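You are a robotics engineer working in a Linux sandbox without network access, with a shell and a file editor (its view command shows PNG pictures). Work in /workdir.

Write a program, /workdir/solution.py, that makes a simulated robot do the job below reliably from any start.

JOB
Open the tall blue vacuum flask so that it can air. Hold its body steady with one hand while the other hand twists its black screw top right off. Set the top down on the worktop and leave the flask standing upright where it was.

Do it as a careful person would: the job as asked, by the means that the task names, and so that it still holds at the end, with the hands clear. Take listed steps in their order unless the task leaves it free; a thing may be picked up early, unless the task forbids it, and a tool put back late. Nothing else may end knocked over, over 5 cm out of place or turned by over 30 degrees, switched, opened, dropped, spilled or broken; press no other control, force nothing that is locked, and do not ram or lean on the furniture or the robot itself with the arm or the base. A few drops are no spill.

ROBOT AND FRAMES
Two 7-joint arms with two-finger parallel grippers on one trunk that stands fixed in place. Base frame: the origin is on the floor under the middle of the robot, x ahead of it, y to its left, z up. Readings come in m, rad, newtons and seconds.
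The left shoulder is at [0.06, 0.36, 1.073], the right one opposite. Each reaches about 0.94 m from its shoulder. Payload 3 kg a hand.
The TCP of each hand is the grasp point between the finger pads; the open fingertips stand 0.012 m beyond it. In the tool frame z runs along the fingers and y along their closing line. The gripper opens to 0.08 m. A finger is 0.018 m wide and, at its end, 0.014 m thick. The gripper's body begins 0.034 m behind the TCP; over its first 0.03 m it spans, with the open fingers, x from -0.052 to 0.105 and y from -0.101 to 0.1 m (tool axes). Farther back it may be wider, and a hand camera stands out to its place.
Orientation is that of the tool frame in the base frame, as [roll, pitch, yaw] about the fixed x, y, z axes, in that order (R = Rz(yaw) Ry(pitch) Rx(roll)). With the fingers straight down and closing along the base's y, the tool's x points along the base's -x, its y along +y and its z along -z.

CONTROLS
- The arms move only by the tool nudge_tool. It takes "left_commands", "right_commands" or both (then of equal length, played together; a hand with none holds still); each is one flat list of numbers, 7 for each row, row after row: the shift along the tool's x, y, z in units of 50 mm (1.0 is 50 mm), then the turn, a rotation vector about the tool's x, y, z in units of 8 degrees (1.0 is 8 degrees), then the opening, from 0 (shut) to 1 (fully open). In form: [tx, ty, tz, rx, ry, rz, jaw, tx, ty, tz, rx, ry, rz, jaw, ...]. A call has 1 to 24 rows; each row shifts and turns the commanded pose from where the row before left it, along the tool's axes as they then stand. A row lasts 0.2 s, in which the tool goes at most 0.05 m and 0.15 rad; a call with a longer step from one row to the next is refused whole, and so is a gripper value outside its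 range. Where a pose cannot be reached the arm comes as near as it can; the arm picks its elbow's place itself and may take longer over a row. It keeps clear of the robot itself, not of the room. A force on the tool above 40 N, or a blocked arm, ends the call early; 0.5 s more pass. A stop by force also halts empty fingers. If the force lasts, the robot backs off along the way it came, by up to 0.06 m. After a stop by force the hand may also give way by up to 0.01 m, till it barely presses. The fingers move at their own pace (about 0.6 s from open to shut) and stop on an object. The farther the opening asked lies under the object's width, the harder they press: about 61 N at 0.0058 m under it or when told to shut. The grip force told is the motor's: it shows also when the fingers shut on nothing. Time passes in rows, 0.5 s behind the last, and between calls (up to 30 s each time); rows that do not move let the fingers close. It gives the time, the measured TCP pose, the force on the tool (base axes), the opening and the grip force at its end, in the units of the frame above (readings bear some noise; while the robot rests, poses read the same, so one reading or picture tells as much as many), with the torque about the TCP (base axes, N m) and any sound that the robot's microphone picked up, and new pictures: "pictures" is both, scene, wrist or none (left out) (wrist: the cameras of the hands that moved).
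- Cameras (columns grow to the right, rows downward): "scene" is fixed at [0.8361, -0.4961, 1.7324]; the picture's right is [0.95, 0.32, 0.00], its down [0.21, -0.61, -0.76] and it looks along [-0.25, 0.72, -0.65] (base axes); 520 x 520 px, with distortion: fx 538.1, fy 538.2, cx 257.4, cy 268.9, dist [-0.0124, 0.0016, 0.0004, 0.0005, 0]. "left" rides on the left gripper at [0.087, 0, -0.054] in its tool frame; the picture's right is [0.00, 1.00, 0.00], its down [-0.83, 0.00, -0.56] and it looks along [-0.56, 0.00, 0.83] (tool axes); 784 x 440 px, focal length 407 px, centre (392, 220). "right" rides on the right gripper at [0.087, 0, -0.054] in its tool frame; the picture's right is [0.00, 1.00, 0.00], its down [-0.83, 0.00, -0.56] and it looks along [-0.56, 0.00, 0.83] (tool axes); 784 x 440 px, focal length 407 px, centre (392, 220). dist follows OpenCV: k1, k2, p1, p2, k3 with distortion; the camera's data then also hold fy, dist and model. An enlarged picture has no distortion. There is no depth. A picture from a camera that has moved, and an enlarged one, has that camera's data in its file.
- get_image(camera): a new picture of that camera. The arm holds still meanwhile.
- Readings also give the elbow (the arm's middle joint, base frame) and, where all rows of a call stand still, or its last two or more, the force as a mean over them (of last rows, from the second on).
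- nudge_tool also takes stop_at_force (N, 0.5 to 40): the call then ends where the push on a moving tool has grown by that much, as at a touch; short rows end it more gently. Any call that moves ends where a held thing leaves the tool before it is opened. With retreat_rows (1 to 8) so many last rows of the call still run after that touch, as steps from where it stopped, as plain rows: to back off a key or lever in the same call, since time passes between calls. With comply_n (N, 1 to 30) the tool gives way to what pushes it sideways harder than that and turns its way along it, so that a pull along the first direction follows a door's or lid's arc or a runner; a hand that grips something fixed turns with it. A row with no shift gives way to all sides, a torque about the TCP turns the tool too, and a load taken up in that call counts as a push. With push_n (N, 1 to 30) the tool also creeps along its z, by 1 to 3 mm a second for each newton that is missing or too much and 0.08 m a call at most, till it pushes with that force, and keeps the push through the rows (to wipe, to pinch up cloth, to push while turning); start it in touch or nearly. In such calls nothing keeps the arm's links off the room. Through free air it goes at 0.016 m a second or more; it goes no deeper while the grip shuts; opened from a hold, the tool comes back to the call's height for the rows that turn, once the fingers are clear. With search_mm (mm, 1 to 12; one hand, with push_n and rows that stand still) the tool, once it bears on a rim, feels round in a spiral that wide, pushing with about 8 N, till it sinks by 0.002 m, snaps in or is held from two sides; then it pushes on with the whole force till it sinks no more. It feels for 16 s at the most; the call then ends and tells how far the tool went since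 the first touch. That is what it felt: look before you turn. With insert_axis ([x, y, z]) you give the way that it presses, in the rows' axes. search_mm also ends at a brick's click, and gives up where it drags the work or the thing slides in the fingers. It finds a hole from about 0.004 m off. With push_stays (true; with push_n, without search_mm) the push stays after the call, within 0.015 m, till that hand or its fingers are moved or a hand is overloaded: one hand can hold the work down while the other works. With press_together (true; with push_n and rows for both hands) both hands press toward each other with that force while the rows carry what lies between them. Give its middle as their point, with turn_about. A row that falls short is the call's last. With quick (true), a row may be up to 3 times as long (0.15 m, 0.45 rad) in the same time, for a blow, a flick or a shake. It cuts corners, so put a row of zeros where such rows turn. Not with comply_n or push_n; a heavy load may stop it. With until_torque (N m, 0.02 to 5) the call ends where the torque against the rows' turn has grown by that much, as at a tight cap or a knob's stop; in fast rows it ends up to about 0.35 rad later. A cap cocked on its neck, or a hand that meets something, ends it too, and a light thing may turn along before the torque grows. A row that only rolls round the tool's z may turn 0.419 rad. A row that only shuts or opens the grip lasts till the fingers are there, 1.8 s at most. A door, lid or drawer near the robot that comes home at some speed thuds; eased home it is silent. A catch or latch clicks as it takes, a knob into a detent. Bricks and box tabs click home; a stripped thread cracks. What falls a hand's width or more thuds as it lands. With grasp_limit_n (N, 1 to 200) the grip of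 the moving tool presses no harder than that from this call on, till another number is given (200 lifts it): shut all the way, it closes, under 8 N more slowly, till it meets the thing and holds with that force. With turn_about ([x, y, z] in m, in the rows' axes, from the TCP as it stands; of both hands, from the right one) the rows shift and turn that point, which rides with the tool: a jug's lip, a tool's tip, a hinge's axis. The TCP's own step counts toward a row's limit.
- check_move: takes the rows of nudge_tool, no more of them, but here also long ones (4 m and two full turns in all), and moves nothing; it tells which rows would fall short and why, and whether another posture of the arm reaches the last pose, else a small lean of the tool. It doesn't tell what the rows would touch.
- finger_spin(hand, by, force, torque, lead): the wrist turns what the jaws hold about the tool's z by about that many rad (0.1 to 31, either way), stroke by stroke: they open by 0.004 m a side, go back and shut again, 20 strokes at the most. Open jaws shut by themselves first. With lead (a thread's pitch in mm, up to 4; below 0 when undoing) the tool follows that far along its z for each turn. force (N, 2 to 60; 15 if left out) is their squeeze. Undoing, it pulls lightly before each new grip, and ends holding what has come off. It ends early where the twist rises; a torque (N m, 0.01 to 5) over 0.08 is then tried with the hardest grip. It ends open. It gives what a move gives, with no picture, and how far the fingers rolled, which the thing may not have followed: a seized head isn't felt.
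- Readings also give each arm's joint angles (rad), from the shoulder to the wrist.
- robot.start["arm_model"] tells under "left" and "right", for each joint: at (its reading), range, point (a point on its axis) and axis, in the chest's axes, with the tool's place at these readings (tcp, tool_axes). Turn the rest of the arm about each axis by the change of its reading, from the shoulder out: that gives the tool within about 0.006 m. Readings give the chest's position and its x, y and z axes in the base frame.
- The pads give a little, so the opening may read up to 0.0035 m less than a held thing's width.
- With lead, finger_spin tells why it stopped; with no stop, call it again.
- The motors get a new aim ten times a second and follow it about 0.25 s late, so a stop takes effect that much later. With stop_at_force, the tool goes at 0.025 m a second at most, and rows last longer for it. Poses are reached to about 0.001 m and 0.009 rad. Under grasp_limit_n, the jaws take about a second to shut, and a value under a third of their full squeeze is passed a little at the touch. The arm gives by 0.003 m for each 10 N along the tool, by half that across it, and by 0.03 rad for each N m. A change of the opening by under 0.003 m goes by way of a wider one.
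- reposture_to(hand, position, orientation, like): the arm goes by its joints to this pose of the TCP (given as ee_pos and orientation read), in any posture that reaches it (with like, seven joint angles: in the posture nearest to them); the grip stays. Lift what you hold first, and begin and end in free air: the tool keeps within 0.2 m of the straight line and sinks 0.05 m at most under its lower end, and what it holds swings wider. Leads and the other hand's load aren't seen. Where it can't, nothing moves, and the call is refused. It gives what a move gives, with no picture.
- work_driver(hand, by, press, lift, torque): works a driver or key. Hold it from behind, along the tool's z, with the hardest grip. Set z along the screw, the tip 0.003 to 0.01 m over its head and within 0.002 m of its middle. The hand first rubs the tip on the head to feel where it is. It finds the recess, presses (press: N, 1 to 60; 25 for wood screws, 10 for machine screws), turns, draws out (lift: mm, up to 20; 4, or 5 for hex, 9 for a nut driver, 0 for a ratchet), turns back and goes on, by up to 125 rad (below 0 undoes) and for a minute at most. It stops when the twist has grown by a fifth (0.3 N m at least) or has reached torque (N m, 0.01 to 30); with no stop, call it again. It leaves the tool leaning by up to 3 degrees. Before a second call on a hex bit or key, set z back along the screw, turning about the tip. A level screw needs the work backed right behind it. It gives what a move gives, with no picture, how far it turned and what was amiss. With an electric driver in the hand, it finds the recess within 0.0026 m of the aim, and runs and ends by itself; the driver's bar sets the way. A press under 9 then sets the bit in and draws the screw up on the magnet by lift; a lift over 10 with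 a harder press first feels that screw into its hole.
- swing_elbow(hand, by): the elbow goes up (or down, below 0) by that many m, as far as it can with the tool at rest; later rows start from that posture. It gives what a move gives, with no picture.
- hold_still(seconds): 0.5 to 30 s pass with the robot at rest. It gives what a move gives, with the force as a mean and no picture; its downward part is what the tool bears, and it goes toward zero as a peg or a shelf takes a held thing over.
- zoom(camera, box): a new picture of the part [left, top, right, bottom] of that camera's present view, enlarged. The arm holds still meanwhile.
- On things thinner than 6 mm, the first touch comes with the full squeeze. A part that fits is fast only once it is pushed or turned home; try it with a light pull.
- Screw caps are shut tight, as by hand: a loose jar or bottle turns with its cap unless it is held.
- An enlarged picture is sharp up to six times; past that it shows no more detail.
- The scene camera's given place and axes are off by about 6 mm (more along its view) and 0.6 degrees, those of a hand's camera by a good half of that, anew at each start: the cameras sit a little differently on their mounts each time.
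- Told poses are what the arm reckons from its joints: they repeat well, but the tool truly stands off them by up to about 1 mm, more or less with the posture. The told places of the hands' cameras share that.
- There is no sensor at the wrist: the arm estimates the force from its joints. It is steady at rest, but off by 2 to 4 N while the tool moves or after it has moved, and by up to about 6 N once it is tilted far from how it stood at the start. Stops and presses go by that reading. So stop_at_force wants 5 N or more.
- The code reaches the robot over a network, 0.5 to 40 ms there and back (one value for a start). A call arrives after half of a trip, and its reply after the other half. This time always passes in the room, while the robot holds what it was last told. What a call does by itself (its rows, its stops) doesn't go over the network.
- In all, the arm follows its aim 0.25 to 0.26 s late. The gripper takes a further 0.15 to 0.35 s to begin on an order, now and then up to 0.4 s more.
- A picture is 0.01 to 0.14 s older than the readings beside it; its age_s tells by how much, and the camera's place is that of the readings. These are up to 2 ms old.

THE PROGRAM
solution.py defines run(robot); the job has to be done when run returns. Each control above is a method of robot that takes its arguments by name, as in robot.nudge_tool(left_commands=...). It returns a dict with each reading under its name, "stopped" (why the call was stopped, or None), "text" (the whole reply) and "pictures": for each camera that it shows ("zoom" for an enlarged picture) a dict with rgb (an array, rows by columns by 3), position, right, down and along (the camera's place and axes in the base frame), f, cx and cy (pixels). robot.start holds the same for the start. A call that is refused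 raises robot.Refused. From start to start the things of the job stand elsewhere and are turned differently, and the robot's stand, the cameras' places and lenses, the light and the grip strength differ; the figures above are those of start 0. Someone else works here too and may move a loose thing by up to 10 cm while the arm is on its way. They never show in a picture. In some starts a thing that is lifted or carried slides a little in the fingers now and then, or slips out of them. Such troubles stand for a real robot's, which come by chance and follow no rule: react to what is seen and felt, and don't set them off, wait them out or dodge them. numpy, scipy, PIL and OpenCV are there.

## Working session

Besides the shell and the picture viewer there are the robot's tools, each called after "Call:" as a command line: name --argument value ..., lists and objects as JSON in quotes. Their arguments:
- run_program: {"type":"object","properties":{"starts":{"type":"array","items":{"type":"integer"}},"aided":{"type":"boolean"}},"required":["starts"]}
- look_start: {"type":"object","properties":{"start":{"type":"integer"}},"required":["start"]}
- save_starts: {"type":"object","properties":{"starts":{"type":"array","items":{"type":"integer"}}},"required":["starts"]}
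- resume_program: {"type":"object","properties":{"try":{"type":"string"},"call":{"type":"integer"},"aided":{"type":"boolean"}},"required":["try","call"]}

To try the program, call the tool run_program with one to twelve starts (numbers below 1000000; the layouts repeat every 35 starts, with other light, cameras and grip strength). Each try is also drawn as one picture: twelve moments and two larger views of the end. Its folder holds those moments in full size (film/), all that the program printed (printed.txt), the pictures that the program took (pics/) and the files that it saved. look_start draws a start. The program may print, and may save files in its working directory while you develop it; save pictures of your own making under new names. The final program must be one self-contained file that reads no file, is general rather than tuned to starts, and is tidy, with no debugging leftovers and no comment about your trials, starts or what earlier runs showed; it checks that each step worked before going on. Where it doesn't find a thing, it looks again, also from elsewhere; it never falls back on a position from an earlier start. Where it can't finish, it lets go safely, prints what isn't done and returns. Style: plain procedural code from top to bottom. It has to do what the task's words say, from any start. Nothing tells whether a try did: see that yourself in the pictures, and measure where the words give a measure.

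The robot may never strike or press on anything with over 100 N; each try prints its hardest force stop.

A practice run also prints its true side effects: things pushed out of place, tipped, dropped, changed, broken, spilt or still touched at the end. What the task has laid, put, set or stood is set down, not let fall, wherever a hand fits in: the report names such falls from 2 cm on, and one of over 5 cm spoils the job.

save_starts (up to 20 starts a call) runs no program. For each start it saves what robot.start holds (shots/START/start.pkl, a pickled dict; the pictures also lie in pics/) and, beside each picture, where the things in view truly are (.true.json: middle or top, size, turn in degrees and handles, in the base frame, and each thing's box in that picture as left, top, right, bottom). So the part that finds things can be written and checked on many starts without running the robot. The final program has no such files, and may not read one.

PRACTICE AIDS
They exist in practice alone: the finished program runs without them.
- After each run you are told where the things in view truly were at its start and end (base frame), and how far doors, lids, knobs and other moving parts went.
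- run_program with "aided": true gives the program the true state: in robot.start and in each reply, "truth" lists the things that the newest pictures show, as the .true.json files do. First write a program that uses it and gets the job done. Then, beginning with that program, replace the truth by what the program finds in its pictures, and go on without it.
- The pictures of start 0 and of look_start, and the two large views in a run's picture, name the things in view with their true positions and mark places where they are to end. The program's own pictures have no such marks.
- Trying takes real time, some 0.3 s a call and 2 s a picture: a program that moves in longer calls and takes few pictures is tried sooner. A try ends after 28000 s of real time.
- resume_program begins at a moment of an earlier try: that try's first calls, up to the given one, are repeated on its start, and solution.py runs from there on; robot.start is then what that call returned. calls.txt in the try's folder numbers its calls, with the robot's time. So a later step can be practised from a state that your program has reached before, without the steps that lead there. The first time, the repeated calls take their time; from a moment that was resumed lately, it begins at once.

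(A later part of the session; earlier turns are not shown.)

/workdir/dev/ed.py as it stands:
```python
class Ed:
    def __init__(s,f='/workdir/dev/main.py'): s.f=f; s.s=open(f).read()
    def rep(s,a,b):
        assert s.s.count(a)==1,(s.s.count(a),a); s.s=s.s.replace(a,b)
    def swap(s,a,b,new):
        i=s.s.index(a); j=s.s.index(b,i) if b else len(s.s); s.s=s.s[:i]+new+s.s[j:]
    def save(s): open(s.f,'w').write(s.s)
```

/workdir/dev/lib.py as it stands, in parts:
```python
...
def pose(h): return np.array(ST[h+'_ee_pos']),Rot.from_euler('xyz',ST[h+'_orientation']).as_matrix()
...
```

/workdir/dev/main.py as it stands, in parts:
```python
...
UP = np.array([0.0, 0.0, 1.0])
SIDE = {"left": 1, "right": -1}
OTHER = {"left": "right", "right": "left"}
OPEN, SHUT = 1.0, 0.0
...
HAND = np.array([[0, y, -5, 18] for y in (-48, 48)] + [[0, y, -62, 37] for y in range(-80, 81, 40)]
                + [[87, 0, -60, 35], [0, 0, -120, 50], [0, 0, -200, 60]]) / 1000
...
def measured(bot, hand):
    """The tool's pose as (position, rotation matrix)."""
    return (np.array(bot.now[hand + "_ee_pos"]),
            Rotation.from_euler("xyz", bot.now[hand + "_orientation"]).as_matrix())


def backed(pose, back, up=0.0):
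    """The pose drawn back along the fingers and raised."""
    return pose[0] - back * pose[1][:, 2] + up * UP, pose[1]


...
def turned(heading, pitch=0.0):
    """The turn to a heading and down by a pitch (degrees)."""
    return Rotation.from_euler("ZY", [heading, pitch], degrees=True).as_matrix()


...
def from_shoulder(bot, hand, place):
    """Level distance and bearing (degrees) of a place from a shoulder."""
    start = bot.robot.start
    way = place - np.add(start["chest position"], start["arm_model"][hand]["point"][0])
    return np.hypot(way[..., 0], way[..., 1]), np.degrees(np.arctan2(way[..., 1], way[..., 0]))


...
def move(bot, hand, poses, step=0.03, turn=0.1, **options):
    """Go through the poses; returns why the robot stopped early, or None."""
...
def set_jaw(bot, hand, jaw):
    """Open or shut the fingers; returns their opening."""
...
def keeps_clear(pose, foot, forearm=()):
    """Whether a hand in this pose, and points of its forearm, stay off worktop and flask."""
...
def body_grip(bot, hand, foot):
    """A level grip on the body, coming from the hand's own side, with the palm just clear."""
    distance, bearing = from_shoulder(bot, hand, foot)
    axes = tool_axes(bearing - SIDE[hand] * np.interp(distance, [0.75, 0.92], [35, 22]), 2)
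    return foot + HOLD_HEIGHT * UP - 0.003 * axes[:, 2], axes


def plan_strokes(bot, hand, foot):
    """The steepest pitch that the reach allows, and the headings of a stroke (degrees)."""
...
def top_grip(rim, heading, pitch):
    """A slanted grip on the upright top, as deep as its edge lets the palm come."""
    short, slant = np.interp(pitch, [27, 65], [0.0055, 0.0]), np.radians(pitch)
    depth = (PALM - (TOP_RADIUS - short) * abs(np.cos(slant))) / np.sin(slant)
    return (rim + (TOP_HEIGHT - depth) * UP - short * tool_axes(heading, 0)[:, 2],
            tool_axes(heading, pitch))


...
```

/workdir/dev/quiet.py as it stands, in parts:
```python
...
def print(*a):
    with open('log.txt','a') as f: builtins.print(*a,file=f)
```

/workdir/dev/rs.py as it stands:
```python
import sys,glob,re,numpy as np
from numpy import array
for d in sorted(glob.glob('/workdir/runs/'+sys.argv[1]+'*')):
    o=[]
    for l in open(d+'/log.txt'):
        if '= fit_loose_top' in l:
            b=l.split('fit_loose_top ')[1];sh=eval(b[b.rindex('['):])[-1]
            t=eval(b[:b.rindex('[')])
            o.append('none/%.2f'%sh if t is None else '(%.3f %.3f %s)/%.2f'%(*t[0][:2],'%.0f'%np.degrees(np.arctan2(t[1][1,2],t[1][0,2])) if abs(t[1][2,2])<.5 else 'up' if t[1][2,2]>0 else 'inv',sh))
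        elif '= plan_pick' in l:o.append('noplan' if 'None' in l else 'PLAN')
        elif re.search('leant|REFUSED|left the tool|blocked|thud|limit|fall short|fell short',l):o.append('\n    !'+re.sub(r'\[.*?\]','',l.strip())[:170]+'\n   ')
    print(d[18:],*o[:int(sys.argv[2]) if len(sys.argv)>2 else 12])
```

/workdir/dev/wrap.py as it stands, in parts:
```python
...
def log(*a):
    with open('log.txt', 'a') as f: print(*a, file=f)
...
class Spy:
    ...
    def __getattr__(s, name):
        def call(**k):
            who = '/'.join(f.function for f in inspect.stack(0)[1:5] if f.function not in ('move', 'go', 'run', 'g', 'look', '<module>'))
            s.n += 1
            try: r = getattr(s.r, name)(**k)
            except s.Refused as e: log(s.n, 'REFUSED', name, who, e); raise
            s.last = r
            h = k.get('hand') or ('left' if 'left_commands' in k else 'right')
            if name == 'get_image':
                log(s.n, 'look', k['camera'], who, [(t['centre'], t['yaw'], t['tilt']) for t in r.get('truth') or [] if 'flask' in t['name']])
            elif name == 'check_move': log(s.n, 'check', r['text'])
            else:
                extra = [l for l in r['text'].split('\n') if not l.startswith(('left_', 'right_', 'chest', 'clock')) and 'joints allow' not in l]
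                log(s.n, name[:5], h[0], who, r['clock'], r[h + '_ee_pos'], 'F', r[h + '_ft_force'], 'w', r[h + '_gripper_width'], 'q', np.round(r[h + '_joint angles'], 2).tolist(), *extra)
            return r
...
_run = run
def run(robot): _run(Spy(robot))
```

Call:
run_program --starts '[1,13,16,28,29,30,31,32,33,34]' --aided true

```text
start 1: the program crashed; ended at 211 s after 130 calls; force stops 1, the hardest at 45 N; side effects: flask/cap on the floor; picture: runs/015_start1/film.png
truly, at the start (base frame, m): vacuum flask middle [0.756, 0.207, 1.026], turned -127.0 degrees; flask cup middle [0.756, 0.207, 1.132], turned -127.0 degrees
truly, at the end (base frame, m): vacuum flask middle [0.761, 0.209, 1.026], turned -107.0 degrees; kitchen scale tare button middle [0.949, 0.535, 0.919], slid to -0.0 (shut 0.0, open 0.002); measuring jug middle [1.015, 0.4, 0.972], turned -70.0 degrees; kitchen scale middle [1.035, 0.59, 0.909], turned -90.0 degrees
truly, parts that move: pan cupboard drawer slides from 0 (shut) to 595 (open) mm: 0 at the start, 0 to 0 on the way, 0 at the end; top drawer unit drawer slides from 0 (shut) to 595 (open) mm: 0 at the start, 0 to 0 on the way, 0 at the end; kitchen scale tare button slides from 0 (shut) to 2 (open) mm: -0 at the start, -0 to -0 on the way, -0 at the end
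The top has got away from the fingers; looking for it.
Traceback (most recent call last):
  File "solution.py", line 960, in run
    def run(robot): _run(Spy(robot))
                    ~~~~^^^^^^^^^^^^
  File "solution.py", line 885, in run
    standing = retrieve_top(bot, job) if job.opened else open_flask(bot, job)
               ~~~~~~~~~~~~^^^^^^^^^^
  File "solution.py", line 847, in retrieve_top
    top = find_fallen_top(bot)
  File "solution.py", line 839, in find_fallen_top
    top = scores.max() > 0.62 and inspect_find(bot, grid[scores.argmax()])
                                  ~~~~~~~~~~~~^^^^^^^^^^^^^^^^^^^^^^^^^^^^
  File "solution.py", line 822, in inspect_find
    pictures.append(look(bot, hand, zoom_on=place + TOP_RADIUS * UP))
                    ~~~~^^^^^^^^^^^^^^^^^^^^^^^^^^^^^^^^^^^^^^^^^^^^
  File "solution.py", line 939, in look
    p = _look(bot, camera, *a, **k); CNT[0] += 1
  File "solution.py", line 302, in look
    picture = bot.robot.zoom(camera=camera, box=box)["pictures"]["zoom"]
              ~~~~~~~~~~~~~~^^^^^^^^^^^^^^^^^^^^^^^^
  File "solution.py", line 956, in call
    log(s.n, name[:5], h[0], who, r['clock'], r[h + '_ee_pos'], 'F', r[h + '_ft_force'], 'w', r[h + '_gripper_width'], 'q', np.round(r[h + '_joint angles'], 2).tolist(), *extra)
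                                  ~^^^^^^^^^
KeyError: 'clock'

start 13: the program crashed; ended at 171 s after 108 calls; force stops 0; side effects: none; picture: runs/015_start13/film.png
truly, at the start (base frame, m): vacuum flask middle [0.787, -0.227, 1.026], turned -159.0 degrees; flask cup middle [0.787, -0.227, 1.132], turned -160.0 degrees
truly, at the end (base frame, m): vacuum flask middle [0.788, -0.227, 1.026], turned -161.0 degrees; flask cup middle [0.788, -0.359, 0.937], turned 168.0 degrees
truly, parts that move: pan cupboard drawer slides from 0 (shut) to 595 (open) mm: 0 at the start, 0 to 0 on the way, 0 at the end
The top has got away from the fingers; looking for it.
Traceback (most recent call last):
  File "solution.py", line 960, in run
    def run(robot): _run(Spy(robot))
                    ~~~~^^^^^^^^^^^^
  File "solution.py", line 885, in run
    standing = retrieve_top(bot, job) if job.opened else open_flask(bot, job)
               ~~~~~~~~~~~~^^^^^^^^^^
  File "solution.py", line 847, in retrieve_top
    top = find_fallen_top(bot)
  File "solution.py", line 839, in find_fallen_top
    top = scores.max() > 0.62 and inspect_find(bot, grid[scores.argmax()])
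                                  ~~~~~~~~~~~~^^^^^^^^^^^^^^^^^^^^^^^^^^^^
  File "solution.py", line 822, in inspect_find
    pictures.append(look(bot, hand, zoom_on=place + TOP_RADIUS * UP))
                    ~~~~^^^^^^^^^^^^^^^^^^^^^^^^^^^^^^^^^^^^^^^^^^^^
  File "solution.py", line 939, in look
    p = _look(bot, camera, *a, **k); CNT[0] += 1
  File "solution.py", line 302, in look
    picture = bot.robot.zoom(camera=camera, box=box)["pictures"]["zoom"]
              ~~~~~~~~~~~~~~^^^^^^^^^^^^^^^^^^^^^^^^
  File "solution.py", line 956, in call
    log(s.n, name[:5], h[0], who, r['clock'], r[h + '_ee_pos'], 'F', r[h + '_ft_force'], 'w', r[h + '_gripper_width'], 'q', np.round(r[h + '_joint angles'], 2).tolist(), *extra)
                                  ~^^^^^^^^^
KeyError: 'clock'

start 16: the program crashed; ended at 172 s after 109 calls; force stops 0; side effects: none; picture: runs/015_start16/film.png
truly, at the start (base frame, m): vacuum flask middle [0.794, -0.208, 1.026], turned 57.0 degrees
truly, at the end (base frame, m): vacuum flask middle [0.794, -0.208, 1.026], turned 57.0 degrees; flask cup middle [0.786, -0.433, 0.933], turned 67.0 degrees
truly, parts that move: pan cupboard drawer slides from 0 (shut) to 595 (open) mm: 0 at the start, 0 to 0 on the way, 0 at the end
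The top has got away from the fingers; looking for it.
Traceback (most recent call last):
  File "solution.py", line 960, in run
    def run(robot): _run(Spy(robot))
                    ~~~~^^^^^^^^^^^^
  File "solution.py", line 885, in run
    standing = retrieve_top(bot, job) if job.opened else open_flask(bot, job)
               ~~~~~~~~~~~~^^^^^^^^^^
  File "solution.py", line 847, in retrieve_top
    top = find_fallen_top(bot)
  File "solution.py", line 839, in find_fallen_top
    top = scores.max() > 0.62 and inspect_find(bot, grid[scores.argmax()])
                                  ~~~~~~~~~~~~^^^^^^^^^^^^^^^^^^^^^^^^^^^^
  File "solution.py", line 822, in inspect_find
    pictures.append(look(bot, hand, zoom_on=place + TOP_RADIUS * UP))
                    ~~~~^^^^^^^^^^^^^^^^^^^^^^^^^^^^^^^^^^^^^^^^^^^^
  File "solution.py", line 939, in look
    p = _look(bot, camera, *a, **k); CNT[0] += 1
  File "solution.py", line 302, in look
    picture = bot.robot.zoom(camera=camera, box=box)["pictures"]["zoom"]
              ~~~~~~~~~~~~~~^^^^^^^^^^^^^^^^^^^^^^^^
  File "solution.py", line 956, in call
    log(s.n, name[:5], h[0], who, r['clock'], r[h + '_ee_pos'], 'F', r[h + '_ft_force'], 'w', r[h + '_gripper_width'], 'q', np.round(r[h + '_joint angles'], 2).tolist(), *extra)
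                                  ~^^^^^^^^^
KeyError: 'clock'

start 28: the program crashed; ended at 173 s after 109 calls; force stops 0; side effects: none; picture: runs/015_start28/film.png
truly, at the start (base frame, m): vacuum flask middle [0.824, 0.13, 1.026], turned 163.0 degrees; flask cup middle [0.824, 0.13, 1.132], turned 163.0 degrees
truly, at the end (base frame, m): vacuum flask middle [0.824, 0.129, 1.026], turned 162.0 degrees; flask cup middle [0.809, 0.34, 0.933], turned 172.0 degrees; measuring jug middle [1.015, 0.4, 0.972], turned -70.0 degrees
truly, parts that move: pan cupboard drawer slides from 0 (shut) to 595 (open) mm: 0 at the start, 0 to 0 on the way, 0 at the end; dial turns from 0 (shut) to 355 (open) degrees: 0 at the start, 0 to 0 on the way, 0 at the end; top drawer unit drawer slides from 0 (shut) to 595 (open) mm: 0 at the start, 0 to 0 on the way, 0 at the end; kitchen scale tare button slides from 0 (shut) to 2 (open) mm: -0 at the start, -0 to -0 on the way, -0 at the end
The top has got away from the fingers; looking for it.
Traceback (most recent call last):
  File "solution.py", line 960, in run
    def run(robot): _run(Spy(robot))
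                    ~~~~^^^^^^^^^^^^
  File "solution.py", line 885, in run
    standing = retrieve_top(bot, job) if job.opened else open_flask(bot, job)
               ~~~~~~~~~~~~^^^^^^^^^^
  File "solution.py", line 847, in retrieve_top
    top = find_fallen_top(bot)
  File "solution.py", line 839, in find_fallen_top
    top = scores.max() > 0.62 and inspect_find(bot, grid[scores.argmax()])
                                  ~~~~~~~~~~~~^^^^^^^^^^^^^^^^^^^^^^^^^^^^
  File "solution.py", line 822, in inspect_find
    pictures.append(look(bot, hand, zoom_on=place + TOP_RADIUS * UP))
                    ~~~~^^^^^^^^^^^^^^^^^^^^^^^^^^^^^^^^^^^^^^^^^^^^
  File "solution.py", line 939, in look
    p = _look(bot, camera, *a, **k); CNT[0] += 1
  File "solution.py", line 302, in look
    picture = bot.robot.zoom(camera=camera, box=box)["pictures"]["zoom"]
              ~~~~~~~~~~~~~~^^^^^^^^^^^^^^^^^^^^^^^^
  File "solution.py", line 956, in call
    log(s.n, name[:5], h[0], who, r['clock'], r[h + '_ee_pos'], 'F', r[h + '_ft_force'], 'w', r[h + '_gripper_width'], 'q', np.round(r[h + '_joint angles'], 2).tolist(), *extra)
                                  ~^^^^^^^^^
KeyError: 'clock'

start 29: the program crashed; ended at 172 s after 109 calls; force stops 0; side effects: none; picture: runs/015_start29/film.png
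truly, at the start (base frame, m): vacuum flask middle [0.682, -0.103, 1.026], turned 152.0 degrees; flask cup middle [0.682, -0.103, 1.132], turned 152.0 degrees
truly, at the end (base frame, m): vacuum flask middle [0.683, -0.106, 1.026], turned 161.0 degrees; flask cup middle [0.698, -0.279, 0.933], turned 164.0 degrees
truly, parts that move: pan cupboard drawer slides from 0 (shut) to 595 (open) mm: 0 at the start, 0 to 0 on the way, 0 at the end
The top has got away from the fingers; looking for it.
Traceback (most recent call last):
  File "solution.py", line 960, in run
    def run(robot): _run(Spy(robot))
                    ~~~~^^^^^^^^^^^^
  File "solution.py", line 885, in run
    standing = retrieve_top(bot, job) if job.opened else open_flask(bot, job)
               ~~~~~~~~~~~~^^^^^^^^^^
  File "solution.py", line 847, in retrieve_top
    top = find_fallen_top(bot)
  File "solution.py", line 839, in find_fallen_top
    top = scores.max() > 0.62 and inspect_find(bot, grid[scores.argmax()])
                                  ~~~~~~~~~~~~^^^^^^^^^^^^^^^^^^^^^^^^^^^^
  File "solution.py", line 822, in inspect_find
    pictures.append(look(bot, hand, zoom_on=place + TOP_RADIUS * UP))
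                    ~~~~^^^^^^^^^^^^^^^^^^^^^^^^^^^^^^^^^^^^^^^^^^^^
  File "solution.py", line 939, in look
    p = _look(bot, camera, *a, **k); CNT[0] += 1
  File "solution.py", line 302, in look
    picture = bot.robot.zoom(camera=camera, box=box)["pictures"]["zoom"]
              ~~~~~~~~~~~~~~^^^^^^^^^^^^^^^^^^^^^^^^
  File "solution.py", line 956, in call
    log(s.n, name[:5], h[0], who, r['clock'], r[h + '_ee_pos'], 'F', r[h + '_ft_force'], 'w', r[h + '_gripper_width'], 'q', np.round(r[h + '_joint angles'], 2).tolist(), *extra)
                                  ~^^^^^^^^^
KeyError: 'clock'

start 30: the program crashed; ended at 180 s after 115 calls; force stops 0; side effects: none; picture: runs/015_start30/film.png
truly, at the start (base frame, m): vacuum flask middle [0.806, -0.028, 1.026], turned -119.0 degrees; flask cup middle [0.806, -0.028, 1.132], turned -119.0 degrees
truly, at the end (base frame, m): vacuum flask middle [0.806, -0.028, 1.026], turned -116.0 degrees; flask cup middle [0.82, -0.214, 0.933], turned -97.0 degrees
truly, parts that move: pan cupboard drawer slides from 0 (shut) to 595 (open) mm: 0 at the start, 0 to 0 on the way, 0 at the end
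The top has got away from the fingers; looking for it.
Traceback (most recent call last):
  File "solution.py", line 960, in run
    def run(robot): _run(Spy(robot))
                    ~~~~^^^^^^^^^^^^
  File "solution.py", line 885, in run
    standing = retrieve_top(bot, job) if job.opened else open_flask(bot, job)
               ~~~~~~~~~~~~^^^^^^^^^^
  File "solution.py", line 847, in retrieve_top
    top = find_fallen_top(bot)
  File "solution.py", line 839, in find_fallen_top
    top = scores.max() > 0.62 and inspect_find(bot, grid[scores.argmax()])
                                  ~~~~~~~~~~~~^^^^^^^^^^^^^^^^^^^^^^^^^^^^
  File "solution.py", line 822, in inspect_find
    pictures.append(look(bot, hand, zoom_on=place + TOP_RADIUS * UP))
                    ~~~~^^^^^^^^^^^^^^^^^^^^^^^^^^^^^^^^^^^^^^^^^^^^
  File "solution.py", line 939, in look
    p = _look(bot, camera, *a, **k); CNT[0] += 1
  File "solution.py", line 302, in look
    picture = bot.robot.zoom(camera=camera, box=box)["pictures"]["zoom"]
              ~~~~~~~~~~~~~~^^^^^^^^^^^^^^^^^^^^^^^^
  File "solution.py", line 956, in call
    log(s.n, name[:5], h[0], who, r['clock'], r[h + '_ee_pos'], 'F', r[h + '_ft_force'], 'w', r[h + '_gripper_width'], 'q', np.round(r[h + '_joint angles'], 2).tolist(), *extra)
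                                  ~^^^^^^^^^
KeyError: 'clock'

start 31: the program crashed; ended at 169 s after 108 calls; force stops 0; side effects: none; picture: runs/015_start31/film.png
truly, at the start (base frame, m): vacuum flask middle [0.757, -0.039, 1.026], turned 88.0 degrees; flask cup middle [0.757, -0.039, 1.132], turned 87.0 degrees
truly, at the end (base frame, m): vacuum flask middle [0.757, -0.039, 1.026], turned 93.0 degrees; flask cup middle [0.782, -0.261, 0.933], turned 97.0 degrees
truly, parts that move: pan cupboard drawer slides from 0 (shut) to 595 (open) mm: 0 at the start, 0 to 0 on the way, 0 at the end
The top has got away from the fingers; looking for it.
Traceback (most recent call last):
  File "solution.py", line 960, in run
    def run(robot): _run(Spy(robot))
                    ~~~~^^^^^^^^^^^^
  File "solution.py", line 885, in run
    standing = retrieve_top(bot, job) if job.opened else open_flask(bot, job)
               ~~~~~~~~~~~~^^^^^^^^^^
  File "solution.py", line 847, in retrieve_top
    top = find_fallen_top(bot)
  File "solution.py", line 839, in find_fallen_top
    top = scores.max() > 0.62 and inspect_find(bot, grid[scores.argmax()])
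                                  ~~~~~~~~~~~~^^^^^^^^^^^^^^^^^^^^^^^^^^^^
  File "solution.py", line 822, in inspect_find
    pictures.append(look(bot, hand, zoom_on=place + TOP_RADIUS * UP))
                    ~~~~^^^^^^^^^^^^^^^^^^^^^^^^^^^^^^^^^^^^^^^^^^^^
  File "solution.py", line 939, in look
    p = _look(bot, camera, *a, **k); CNT[0] += 1
  File "solution.py", line 302, in look
    picture = bot.robot.zoom(camera=camera, box=box)["pictures"]["zoom"]
              ~~~~~~~~~~~~~~^^^^^^^^^^^^^^^^^^^^^^^^
  File "solution.py", line 956, in call
    log(s.n, name[:5], h[0], who, r['clock'], r[h + '_ee_pos'], 'F', r[h + '_ft_force'], 'w', r[h + '_gripper_width'], 'q', np.round(r[h + '_joint angles'], 2).tolist(), *extra)
                                  ~^^^^^^^^^
KeyError: 'clock'

start 32: the program crashed; ended at 169 s after 110 calls; force stops 0; side effects: flask/cap on the floor; picture: runs/015_start32/film.png
truly, at the start (base frame, m): vacuum flask middle [0.786, -0.042, 1.026], turned -167.0 degrees; flask cup middle [0.786, -0.042, 1.132], turned -168.0 degrees
truly, at the end (base frame, m): vacuum flask middle [0.786, -0.043, 1.026], turned -161.0 degrees; dish brush middle [0.94, -0.23, 0.92], turned -90.0 degrees
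truly, parts that move: pan cupboard drawer slides from 0 (shut) to 595 (open) mm: 0 at the start, 0 to 0 on the way, 0 at the end; dial turns from 0 (shut) to 355 (open) degrees: 0 at the start, 0 to 0 on the way, 0 at the end
The top has got away from the fingers; looking for it.
Traceback (most recent call last):
  File "solution.py", line 960, in run
    def run(robot): _run(Spy(robot))
                    ~~~~^^^^^^^^^^^^
  File "solution.py", line 885, in run
    standing = retrieve_top(bot, job) if job.opened else open_flask(bot, job)
               ~~~~~~~~~~~~^^^^^^^^^^
  File "solution.py", line 847, in retrieve_top
    top = find_fallen_top(bot)
  File "solution.py", line 839, in find_fallen_top
    top = scores.max() > 0.62 and inspect_find(bot, grid[scores.argmax()])
                                  ~~~~~~~~~~~~^^^^^^^^^^^^^^^^^^^^^^^^^^^^
  File "solution.py", line 822, in inspect_find
    pictures.append(look(bot, hand, zoom_on=place + TOP_RADIUS * UP))
                    ~~~~^^^^^^^^^^^^^^^^^^^^^^^^^^^^^^^^^^^^^^^^^^^^
  File "solution.py", line 939, in look
    p = _look(bot, camera, *a, **k); CNT[0] += 1
  File "solution.py", line 302, in look
    picture = bot.robot.zoom(camera=camera, box=box)["pictures"]["zoom"]
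              ~~~~~~~~~~~~~~^^^^^^^^^^^^^^^^^^^^^^^^
  File "solution.py", line 956, in call
    log(s.n, name[:5], h[0], who, r['clock'], r[h + '_ee_pos'], 'F', r[h + '_ft_force'], 'w', r[h + '_gripper_width'], 'q', np.round(r[h + '_joint angles'], 2).tolist(), *extra)
                                  ~^^^^^^^^^
KeyError: 'clock'

start 33: the program crashed; ended at 171 s after 108 calls; force stops 0; side effects: none; picture: runs/015_start33/film.png
truly, at the start (base frame, m): vacuum flask middle [0.757, 0.057, 1.026], turned -106.0 degrees; flask cup middle [0.757, 0.057, 1.132], turned -106.0 degrees
truly, at the end (base frame, m): vacuum flask middle [0.756, 0.056, 1.026], turned -103.0 degrees; flask cup middle [0.776, 0.253, 0.933], turned -78.0 degrees
truly, parts that move: pan cupboard drawer slides from 0 (shut) to 595 (open) mm: 0 at the start, 0 to 0 on the way, 0 at the end; dial turns from 0 (shut) to 355 (open) degrees: 0 at the start, 0 to 0 on the way, 0 at the end
The top has got away from the fingers; looking for it.
Traceback (most recent call last):
  File "solution.py", line 960, in run
    def run(robot): _run(Spy(robot))
                    ~~~~^^^^^^^^^^^^
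  File "solution.py", line 885, in run
    standing = retrieve_top(bot, job) if job.opened else open_flask(bot, job)
               ~~~~~~~~~~~~^^^^^^^^^^
  File "solution.py", line 847, in retrieve_top
    top = find_fallen_top(bot)
  File "solution.py", line 839, in find_fallen_top
    top = scores.max() > 0.62 and inspect_find(bot, grid[scores.argmax()])
                                  ~~~~~~~~~~~~^^^^^^^^^^^^^^^^^^^^^^^^^^^^
  File "solution.py", line 822, in inspect_find
    pictures.append(look(bot, hand, zoom_on=place + TOP_RADIUS * UP))
                    ~~~~^^^^^^^^^^^^^^^^^^^^^^^^^^^^^^^^^^^^^^^^^^^^
  File "solution.py", line 939, in look
    p = _look(bot, camera, *a, **k); CNT[0] += 1
  File "solution.py", line 302, in look
    picture = bot.robot.zoom(camera=camera, box=box)["pictures"]["zoom"]
              ~~~~~~~~~~~~~~^^^^^^^^^^^^^^^^^^^^^^^^
  File "solution.py", line 956, in call
    log(s.n, name[:5], h[0], who, r['clock'], r[h + '_ee_pos'], 'F', r[h + '_ft_force'], 'w', r[h + '_gripper_width'], 'q', np.round(r[h + '_joint angles'], 2).tolist(), *extra)
                                  ~^^^^^^^^^
KeyError: 'clock'

start 34: the program crashed; ended at 177 s after 107 calls; force stops 0; side effects: none; picture: runs/015_start34/film.png
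truly, at the start (base frame, m): vacuum flask middle [0.843, 0.015, 1.026], turned -120.0 degrees
truly, at the end (base frame, m): vacuum flask middle [0.84, 0.016, 1.026], turned -120.0 degrees; flask cup middle [0.928, 0.254, 0.937], turned 98.0 degrees; measuring jug middle [1.065, 0.4, 0.972], turned -70.0 degrees; teaspoon middle [1.02, 0.19, 0.907], turned -80.0 degrees
truly, parts that move: pan cupboard drawer slides from 0 (shut) to 595 (open) mm: 0 at the start, 0 to 0 on the way, 0 at the end; dial turns from 0 (shut) to 355 (open) degrees: 0 at the start, 0 to 0 on the way, 0 at the end
The top has got away from the fingers; looking for it.
Traceback (most recent call last):
  File "solution.py", line 960, in run
    def run(robot): _run(Spy(robot))
                    ~~~~^^^^^^^^^^^^
  File "solution.py", line 885, in run
    standing = retrieve_top(bot, job) if job.opened else open_flask(bot, job)
               ~~~~~~~~~~~~^^^^^^^^^^
  File "solution.py", line 847, in retrieve_top
    top = find_fallen_top(bot)
  File "solution.py", line 839, in find_fallen_top
    top = scores.max() > 0.62 and inspect_find(bot, grid[scores.argmax()])
                                  ~~~~~~~~~~~~^^^^^^^^^^^^^^^^^^^^^^^^^^^^
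  File "solution.py", line 822, in inspect_find
    pictures.append(look(bot, hand, zoom_on=place + TOP_RADIUS * UP))
                    ~~~~^^^^^^^^^^^^^^^^^^^^^^^^^^^^^^^^^^^^^^^^^^^^
  File "solution.py", line 939, in look
    p = _look(bot, camera, *a, **k); CNT[0] += 1
  File "solution.py", line 302, in look
    picture = bot.robot.zoom(camera=camera, box=box)["pictures"]["zoom"]
              ~~~~~~~~~~~~~~^^^^^^^^^^^^^^^^^^^^^^^^
  File "solution.py", line 956, in call
    log(s.n, name[:5], h[0], who, r['clock'], r[h + '_ee_pos'], 'F', r[h + '_ft_force'], 'w', r[h + '_gripper_width'], 'q', np.round(r[h + '_joint angles'], 2).tolist(), *extra)
                                  ~^^^^^^^^^
KeyError: 'clock'
```

```bash
cd /workdir; python3 - <<'EOF'
import sys; sys.path.insert(0,'dev')
from ed import Ed
w=Ed('dev/wrap.py');w.rep("if name == 'get_image':","if name in ('get_image', 'zoom'):")
w.rep("def run(robot): _run(Spy(robot))","""def run(robot):
    try: _run(Spy(robot))
    except Exception as e: log(traceback.format_exc()); print('CRASH', repr(e))""");w.save()
EOF
cat > dev/lg.sh <<'EOF'
#!/bin/bash
sed 's/q \[[^]]*\]//; s/np.float64//; s/; the commanded pose is now the measured one//; s/\/open_flask//; s/nudge //' /workdir/runs/$1/log.txt | awk -v a=$2 -v b=$3 '$1+0>=a{f=1} $1+0>b{f=0} f' | cut -c1-${4:-220}
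EOF
chmod +x dev/lg.sh; dev/lg.sh 015_start1 80 106; python3 dev/rs.py 015 | grep -v 'set_jaw/set_down' | grep -v '^ *$' | cut -c1-150
```

```text
80 l unscrew_top 129.2 [0.7576, 0.2083, 1.1516] F [1.1, -0.3, -1.8] w 0.073 
81 l unscrew_top 131.5 [0.7589, 0.2089, 1.1807] F [-0.2, 1.2, -4.5] w 0.0665  stopped in row 9 (left hand): the force on the tool changed by as much as was asked; the commanded pose now lies on the row's line, as far alo
82 l unscrew_top 133.6 [0.7561, 0.2068, 1.1784] F [-0.8, 1.0, 1.1] w 0.0665  stops so far: 1, the hardest at 45 N stopped in row 7 (left hand): the force on the tool passed its limit at 45 N (the readings are from after 
83 l set_jaw/unscrew_top 134.7 [0.7561, 0.2069, 1.1772] F [-0.2, 0.8, 0.3] w 0.08  stops so far: 1, the hardest at 45 N
84 l grip_top/unscrew_top 138.1 [0.7406, 0.2159, 1.1929] F [0.5, 0.4, -0.4] w 0.08  stops so far: 1, the hardest at 45 N
85 l grip_top/unscrew_top 138.8 [0.7398, 0.2176, 1.1912] F [0.0, 1.3, 0.0] w 0.08  stops so far: 1, the hardest at 45 N
86 look left see_top_on_neck/grip_top [([0.758, 0.206, 1.027], -124.0, 0), ([0.758, 0.206, 1.136], -84.0, 0)]
  = fit_outline (array([0.7573, 0.2066, 1.1017]), (0.8768115942028986)) 
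87 l grip_top/unscrew_top 140.6 [0.7571, 0.207, 1.1462] F [0.2, -0.1, -0.9] w 0.08  stops so far: 1, the hardest at 45 N
88 l set_jaw/grip_top/unscrew_top 142.2 [0.7569, 0.2065, 1.1472] F [1.0, 0.6, -1.1] w 0.0722  stops so far: 1, the hardest at 45 N
89 l unscrew_top 146.1 [0.7583, 0.2093, 1.1485] F [2.1, 6.1, 0.2] w 0.0727  stops so far: 1, the hardest at 45 N
90 l unscrew_top 147.6 [0.7592, 0.21, 1.1516] F [5.6, 3.5, -2.1] w 0.0727  stops so far: 1, the hardest at 45 N
91 l unscrew_top 148.3 [0.759, 0.2098, 1.1492] F [5.3, 4.6, 3.2] w 0.0727  stops so far: 1, the hardest at 45 N
92 l set_jaw/unscrew_top 150.8 [0.761, 0.212, 1.1492] F [0.3, -0.2, -1.2] w 0.08  stops so far: 1, the hardest at 45 N
93 l grip_top/unscrew_top 154.6 [0.7372, 0.2105, 1.19] F [1.4, -0.2, -0.4] w 0.08  stops so far: 1, the hardest at 45 N
94 l grip_top/unscrew_top 155.3 [0.7402, 0.2163, 1.1915] F [0.5, -1.6, -0.8] w 0.08  stops so far: 1, the hardest at 45 N
95 look left see_top_on_neck/grip_top [([0.76, 0.212, 1.027], -107.0, 0), ([0.76, 0.212, 1.136], -51.0, 0)]
  = fit_outline (array([0.7597, 0.2123, 1.1021]), (0.9130434782608695)) 
96 l grip_top/unscrew_top 156.3 [0.7382, 0.224, 1.2017] F [1.1, 0.7, -0.5] w 0.08  stops so far: 1, the hardest at 45 N
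97 look left see_top_on_neck/grip_top [([0.76, 0.212, 1.027], -107.0, 0), ([0.76, 0.212, 1.136], -51.0, 0)]
  = fit_outline (array([0.7595, 0.2123, 1.102 ]), (0.90625)) 
98 l grip_top/unscrew_top 158.3 [0.7597, 0.212, 1.1477] F [-0.5, 1.2, 0.5] w 0.08  stops so far: 1, the hardest at 45 N
99 l set_jaw/grip_top/unscrew_top 160.0 [0.7597, 0.2121, 1.1476] F [-0.9, 1.6, -0.5] w 0.072  stops so far: 1, the hardest at 45 N
100 l unscrew_top 163.3 [0.7601, 0.2124, 1.1479] F [-1.0, 0.4, 0.0] w 0.072  stops so far: 1, the hardest at 45 N
101 l unscrew_top 164.8 [0.7604, 0.2125, 1.1524] F [0.7, 0.3, -2.8] w 0.072  stops so far: 1, the hardest at 45 N
102 l unscrew_top 168.2 [0.7602, 0.2131, 1.2174] F [1.1, 0.0, -2.5] w 0.072  stops so far: 1, the hardest at 45 N
103 l set_down 170.1 [0.7847, 0.3608, 1.2166] F [1.7, 0.4, -0.5] w 0.0  heard: thud, thud stops so far: 1, the hardest at 45 N stopped in row 7 (left hand): the held thing left the tool
104 l set_down 171.9 [0.7839, 0.3572, 1.2168] F [2.3, 0.2, 0.0] w 0.0  left hand out of reach, approached as far as the arm can: row 6 (row 6: the arm is stretched; short by 0.001 m and 0.087 rad) heard: thud, thud stops
105 l set_jaw/set_down 173.5 [0.7839, 0.3572, 1.2164] F [1.8, 0.2, 0.6] w 0.08  stops so far: 1, the hardest at 45 N
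106 l set_down 175.1 [0.7841, 0.3608, 1.2658] F [1.8, -0.3, -2.2] w 0.08  stops so far: 1, the hardest at 45 N
start1 
    !82 nudge l unscrew_top/open_flask 133.6  F  w 0.0665 q  stops so far: 1, the hardest at 45 N stopped in row 7 (left hand): the force on the tool 
    !103 nudge l set_down/open_flask 170.1  F  w 0.0 q  heard: thud, thud stops so far: 1, the hardest at 45 N stopped in row 7 (left hand): the held 
    !104 nudge l set_down/open_flask 171.9  F  w 0.0 q  left hand out of reach, approached as far as the arm can: row 6 (row 6: the arm is stretched; 
start13 
start16
start28
start29
start30
start31
start32 
    !83 nudge r set_down/open_flask 128.6  F  w 0.0 q  heard: thud, thud stopped in row 11 (right hand): the held thing left the tool; the commanded p
start33
start34 
```

```bash
cd /workdir; python3 - <<'EOF'
import glob,re
o=[]
for d in sorted(glob.glob('runs/00[678]*')+glob.glob('runs/013*')):
    g=None
    try:L=open(d+'/log.txt').read().split('\n')
    except: continue
    rim=None
    for l in L:
        m=re.search(r'\[([\d.]+), ([-\d.]+), ([\d.]+)\] F',l)
        if 'look' in l and 'grip_top' in l:
            t=re.findall(r'([\d.]+)\], [-\d.]+, \d+\)',l)
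            rim=float(t[1])-.033 if len(t)>1 else 1.103
        if m and 'set_jaw/grip_top' in l:g=float(m[3])-rim
        if m and 'set_jaw/retrieve' in l:g=float(m[3])-.9
        if m and re.search('set_(top_)?down',l) and 'as much as was asked' in l:o.append('%s:%.1f'%(d[5:].replace('_start','/'),(float(m[3])-.9-g)*1000))
print(*o)
EOF
dev/lg.sh 015_start32 80 84 170; dev/lg.sh 013_start9 81 94 170
```

```text
006/1:0.4 007/0:2.5 007/10:-0.1 007/20:0.8 007/6:-0.0 008/12:0.5 008/14:0.4 008/17:4.7 008/2:0.2 008/21:0.9 008/24:0.2 008/3:0.4 008/5:0.4 008/8:0.4 013/11:0.1 013/18:-0.1 013/19:0.4 013/22:0.0 013/26:10.6 013/27:-0.2 013/9:18.3
80 r unscrew_top 121.1 [0.7839, -0.0414, 1.1517] F [0.2, 2.0, 3.6] w 0.0727 
81 r unscrew_top 122.6 [0.7842, -0.0412, 1.1551] F [0.0, 1.0, 0.2] w 0.0727 
82 r unscrew_top 126.0 [0.7841, -0.0412, 1.2205] F [0.5, 0.1, -0.3] w 0.0727 
83 r set_down 128.6 [0.805, -0.2342, 1.1518] F [0.3, 1.4, -0.3] w 0.0  heard: thud, thud stopped in row 11 (right hand): the held thing left the tool
84 r set_down 130.3 [0.8041, -0.2334, 1.1526] F [-0.5, 1.2, -1.1] w 0.0 
81 l unscrew_top 123.2 [0.8911, 0.0273, 1.159] F [2.7, 1.9, -1.5] w 0.073 
82 l unscrew_top 124.8 [0.8913, 0.0278, 1.1632] F [3.0, 2.2, -2.8] w 0.073 
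83 l unscrew_top 128.1 [0.892, 0.0315, 1.2199] F [3.1, 1.6, -1.5] w 0.0  stopped in row 14 (left hand): the held thing left the tool
84 l set_down 130.8 [0.8692, 0.2344, 1.1227] F [2.7, 1.0, -0.4] w 0.0 
85 l set_down 132.7 [0.8696, 0.2351, 1.122] F [2.7, -0.3, -0.1] w 0.0 
86 l set_jaw/set_down 134.0 [0.8695, 0.235, 1.1219] F [1.9, -0.6, -1.2] w 0.0797 
87 l set_down 136.0 [0.8702, 0.2357, 1.1734] F [3.2, 0.9, -0.9] w 0.0797 
88 l open_flask 137.1 [0.8701, 0.2354, 1.2594] F [3.3, 0.6, -0.8] w 0.0797 
89 l locate_top 139.0 [0.8098, 0.0459, 1.2312] F [2.7, 0.9, -1.3] w 0.0797 
90 look left see_top_on_neck/locate_top [([0.892, 0.024, 1.028], 176.0, 3), ([0.896, 0.029, 1.137], 164.0, 3)]
  = fit_outline (array([0.8971, 0.0285, 1.1037]), (0.797979797979798)) 
91 check every row is in reach
92 check every row is in reach
93 l grip_top/unscrew_top 141.8 [0.8622, 0.0559, 1.1826] F [2.4, -1.4, -0.4] w 0.0797 
94 look left see_top_on_neck/grip_top [([0.891, 0.024, 1.028], 176.0, 3), ([0.896, 0.029, 1.137], 164.0, 3)]
  = fit_outline (array([0.8966, 0.0293, 1.1036]), (0.7573529411764706)) 
```

```bash
cd /workdir/dev; cat > t10.py <<'EOF'
import main as M, pickle, json, numpy as np
from types import SimpleNamespace as NS
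def balls(pose): return pose[0]+M.HAND[:,:3]@pose[1].T
r=M.HAND[:,3]
for i in (1,4,7,9,11,13,15,19,23,32,34):
    S=pickle.load(open(f'../shots/{i}/start.pkl','rb'));bot=NS(robot=NS(start=S))
    t=[t for c in ('left','right','scene') for t in json.load(open(f'../shots/{i}/pics/000_{c}.true.json'))['things'] if t['name']=='vacuum flask'][0]
    foot=np.r_[t['centre'][:2],.9];h=min(M.SIDE,key=lambda h:M.from_shoulder(bot,h,foot)[0]);s=M.SIDE[h]
    plan=M.plan_strokes(bot,h,foot);H=balls(M.body_grip(bot,M.OTHER[h],foot));o=[]
    inward=plan.first if s>0 else plan.last
    for head in (plan.middle,inward,inward-s*25):
        for ahead in (-.03,0,.04,.08):
            for b in np.arange(.05,.3,.005):
                ok=True
                for up in np.arange(0,.26,.03):
                    g=M.top_grip(foot+[ahead,s*b,up],head,plan.pitch)
                    if not M.keeps_clear(g,foot) or (np.linalg.norm(balls(g)[:,None]-H,axis=2)-r-r[:,None]).min()<.005 or np.hypot(ahead,b)<.09: ok=False;break
                if ok:break
            o.append('%3.0f'%(b*1000))
        o.append('|')
    print('%2d'%i,foot[:2],'p%.0f'%plan.pitch,'h%.0f'%(s*inward),*o)
EOF
python3 t10.py
```

```text
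 1 [0.756 0.207] p66 h-28 155 165 165 145 | 115 130 145 145 | 130 125 105 115 |
 4 [0.691 0.005] p65 h-45 135 140 155 150 | 125 115 115 125 | 135 135 110  90 |
 7 [0.822 0.048] p50 h-38 145 155 160 155 | 110 110 120 125 | 105 110  90  85 |
 9 [0.89  0.021] p33 h-38 155 150 155 155 | 115 115 115 115 |  85  95  85  75 |
11 [ 0.703 -0.204] p72 h-30 150 165 165 140 | 115 130 145 145 | 135 130 110 120 |
13 [ 0.787 -0.227] p63 h-26 155 165 165 150 | 120 135 145 145 | 125 120 105 115 |
15 [ 0.729 -0.038] p63 h-42 140 145 160 150 | 120 110 120 130 | 130 130 105  90 |
19 [0.671 0.169] p72 h-33 145 160 165 145 | 115 125 140 140 | 140 135 105 115 |
23 [ 0.788 -0.118] p60 h-34 150 155 165 155 | 115 120 130 135 | 125 120  95 100 |
32 [ 0.786 -0.042] p57 h-40 140 150 160 155 | 110 110 120 125 | 120 120 100  90 |
34 [0.843 0.015] p43 h-40 150 150 155 155 | 110 110 115 115 |  90  95  85  75 |
```

```bash
cd /workdir; for r in 013_start9 013_start26 008_start17 007_start0; do grep -B1 -A1 -E 'set_(top_)?down.*as much as' runs/$r/log.txt | sed 's/q \[[^]]*\]//; s/stopped in row.*/STOP/; s/nudge . [a-z_/]*//' | cut -c1-120; echo; done
```

```text
100  156.8 [0.8715, 0.2361, 0.9942] F [2.7, 1.0, -1.3] w 0.071 
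101  159.8 [0.8721, 0.2363, 0.9708] F [2.6, 0.7, -0.6] w 0.0708  STOP
102  160.9 [0.8722, 0.2363, 0.9707] F [2.8, 0.3, 0.1] w 0.0799 

121  199.3 [0.7801, 0.3602, 0.9932] F [0.7, -1.7, 0.3] w 0.0725 
122  203.6 [0.7811, 0.36, 0.9537] F [-0.3, -2.5, 0.6] w 0.0725  STOP
123  204.8 [0.7811, 0.36, 0.9536] F [-0.2, -2.6, 0.7] w 0.08 

79  132.4 [0.8002, -0.2172, 0.9877] F [-0.7, 0.3, -0.7] w 0.0725 
80  136.4 [0.8, -0.2172, 0.9543] F [-1.0, 1.0, 0.4] w 0.0725  STOP
81  137.4 [0.8, -0.2172, 0.9543] F [-0.6, 1.0, -0.4] w 0.08 

83  136.0 [0.8919, 0.2511, 0.993] F [1.2, -1.9, -1.3] w 0.0715 
84  140.2 [0.8912, 0.2512, 0.956] F [1.3, -1.8, 1.9] w 0.0715  STOP
85  142.1 [0.8912, 0.2512, 0.956] F [1.1, -1.7, 0.7] w 0.0801 
```

```bash
cd /workdir; cat > dev/x1.py <<'EOF'


def run(robot):
    bot = SimpleNamespace(robot=robot, now=dict(robot.start), jaw=dict.fromkeys(SIDE, SHUT))
    bot.aim = {hand: measured(bot, hand) for hand in SIDE}
    np.set_printoptions(precision=3, suppress=True, linewidth=200)
    hand = 'left'
    def tell(tag):
        t = [t for t in bot.now.get('truth') or [] if t['name'] == 'flask cup']
        p = measured(bot, hand)[0]
        print(tag, p, bot.now[hand + '_gripper_width'], bot.now[hand + '_finger_force'], [(np.array(x['centre']) - p, x['tilt']) for x in t], bot.now['stopped'])
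    bot.now.update(robot.get_image(camera=hand))
    set_jaw(bot, hand, OPEN)
    rim = np.array([t for t in bot.now['truth'] if t['name'] == 'flask cup'][0]['centre']) - 0.033 * UP
    g = top_grip(rim, 0, 89.5)
    move(bot, hand, [backed(bot.aim[hand], 0.045), backed(g, 0.05), backed(g, 0.05), g], 0.01)
    set_jaw(bot, hand, SHUT); tell('grip')
    move(bot, hand, [backed(g, 0, 0.07)], 0.008); tell('lift')
    for i in range(2):
        p, a = bot.aim[hand]
        move(bot, hand, [(p + [0.012, 0.095, 0], a)]); tell('side')
    for i in range(2):
        move(bot, hand, [backed(bot.aim[hand], 0, -0.115)]); tell('down')
EOF
cat dev/main.py dev/x1.py > solution.py
```

```text
(no output)
```

Call:
resume_program --try "015_start1" --call 100 --aided true

```text
start 1: the program ran to its end; ended at 180 s after 9 calls; force stops 3, the hardest at 53 N; side effects: flask tipped; flask was pushed out of place; flask is still touched; flask/cap is still touched; picture: runs/016_start1/film.png
truly, at the start (base frame, m): vacuum flask middle [0.756, 0.207, 1.026], turned -127.0 degrees; flask cup middle [0.756, 0.207, 1.132], turned -127.0 degrees
truly, at the end (base frame, m): vacuum flask middle [0.779, 0.258, 1.007], turned -111.0 degrees; flask cup middle [0.791, 0.411, 1.045], turned 3.0 degrees; teaspoon middle [0.97, 0.19, 0.907], turned -80.0 degrees; measuring jug middle [1.015, 0.4, 0.972], turned -70.0 degrees; mug middle [1.01, 0.03, 0.947], turned -120.0 degrees; kitchen scale middle [1.035, 0.59, 0.909], turned -90.0 degrees; tumbler middle [1.11, 0.22, 0.946], turned -90.0 degrees; switch middle [1.153, 0.53, 0.938], turned to 0.0 degrees (shut 0.0, open 14.0)
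truly, parts that move: pan cupboard drawer slides from 0 (shut) to 595 (open) mm: 0 at the start, 0 to 0 on the way, 0 at the end; dial turns from 0 (shut) to 355 (open) degrees: 0 at the start, 0 to 0 on the way, 0 at the end; top drawer unit drawer slides from 0 (shut) to 595 (open) mm: 0 at the start, 0 to 0 on the way, 0 at the end; kitchen scale tare button slides from 0 (shut) to 2 (open) mm: -0 at the start, -0 to -0 on the way, -0 at the end; switch turns from 0 (shut) to 14 (open) degrees: 0 at the start, 0 to 0 on the way, 0 at the end
grip [0.759 0.213 1.135] 0.0727 60.1 [(array([-0.   , -0.   ,  0.002]), 0)] None
lift [0.76  0.213 1.205] 0.0715 59.1 [(array([ 0.001,  0.001, -0.034]), 1)] None
side [0.772 0.302 1.208] 0.069 59.8 [(array([ 0.004, -0.002, -0.035]), 7)] None
side [0.783 0.404 1.205] 0.069 60.0 [(array([ 0.004, -0.001, -0.035]), 5)] None
down [0.784 0.405 1.1  ] 0.069 59.4 [(array([ 0.004, -0.001, -0.036]), 5)] stopped in row 4 (left hand): the force on the tool passed its limit at 40 N (the readings are from after the stop); the commanded pose is now the measured one
down [0.786 0.416 1.08 ] 0.069 60.2 [(array([ 0.005, -0.005, -0.035]), 12)] stopped in row 3 (left hand): the force on the tool passed its limit at 53 N (the readings are from after the stop); the commanded pose is now the measured one
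```

```bash
cd /workdir; cat > dev/x1.py <<'EOF'


def run(robot):
    bot = SimpleNamespace(robot=robot, now=dict(robot.start), jaw=dict.fromkeys(SIDE, SHUT))
    bot.aim = {hand: measured(bot, hand) for hand in SIDE}
    np.set_printoptions(precision=4, suppress=True, linewidth=200)
    hand = max(SIDE, key=lambda h: bot.aim[h][0][2]); o = OTHER[hand]
    def tell(tag):
        t = [t for t in bot.now.get('truth') or [] if 'flask' in t['name']]
        print(tag, bot.now[hand + '_ft_force'][2], bot.now[hand + '_torque'][2], [(x['centre'][2], x['yaw'], x['tilt']) for x in t], bot.now['stopped'])
    bot.now.update(robot.get_image(camera=hand)); tell('start')
    c = np.array([t for t in bot.now['truth'] if t['name'] == 'flask cup'][0]['centre'])
    def pull():
        g = bot.aim[hand]
        move(bot, hand, [backed(g, 0, 0.005)] * 3, 0.002); tell('pull')
        move(bot, hand, [g], 0.002)
    def turn(a):
        p, R = bot.aim[hand]
        move(bot, hand, [(c + turned(a) @ (p - c), turned(a) @ R)]); tell('turn %d' % a)
    pull()
    for a in (5, 5, 5, 5, 10, 10):
        turn(a)
    pull()
EOF
cat dev/main.py dev/x1.py > solution.py
```

```text
(no output)
```

Call:
resume_program --try "015_start1" --call 88 --aided true

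```text
start 1: the program ran to its end; ended at 152 s after 11 calls; force stops 1, the hardest at 45 N; side effects: flask is still touched; flask/cap is still touched; picture: runs/017_start1/film.png
truly, at the start (base frame, m): vacuum flask middle [0.756, 0.207, 1.026], turned -127.0 degrees; flask cup middle [0.756, 0.207, 1.132], turned -127.0 degrees
truly, at the end (base frame, m): vacuum flask middle [0.756, 0.208, 1.027], turned -116.0 degrees; flask cup middle [0.752, 0.207, 1.137], turned -73.0 degrees; teaspoon middle [0.97, 0.19, 0.907], turned -80.0 degrees; measuring jug middle [1.015, 0.4, 0.972], turned -70.0 degrees
truly, parts that move: pan cupboard drawer slides from 0 (shut) to 595 (open) mm: 0 at the start, 0 to 0 on the way, 0 at the end; dial turns from 0 (shut) to 355 (open) degrees: 0 at the start, 0 to 0 on the way, 0 at the end; top drawer unit drawer slides from 0 (shut) to 595 (open) mm: 0 at the start, 0 to 0 on the way, 0 at the end; kitchen scale tare button slides from 0 (shut) to 2 (open) mm: -0 at the start, -0 to -0 on the way, -0 at the end
start -1.1 0.05 [(1.027, -124.0, 0), (1.136, -84.0, 0)] None
pull -0.5 -0.02 [(1.027, -124.0, 0), (1.141, -84.0, 0)] None
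turn 5 -0.2 -1.34 [(1.027, -121.0, 0), (1.136, -82.0, 0)] None
turn 5 -0.3 -2.6 [(1.027, -119.0, 0), (1.136, -79.0, 0)] None
turn 5 -1.1 -2.68 [(1.027, -118.0, 0), (1.136, -79.0, 0)] None
turn 5 0.7 -2.22 [(1.027, -119.0, 0), (1.136, -79.0, 0)] None
turn 10 1.9 -2.64 [(1.027, -118.0, 1), (1.136, -79.0, 1)] None
turn 10 -1.4 -2.85 [(1.027, -117.0, 0), (1.136, -78.0, 0)] None
pull -1.2 -0.11 [(1.027, -116.0, 2), (1.14, -73.0, 2)] None
```

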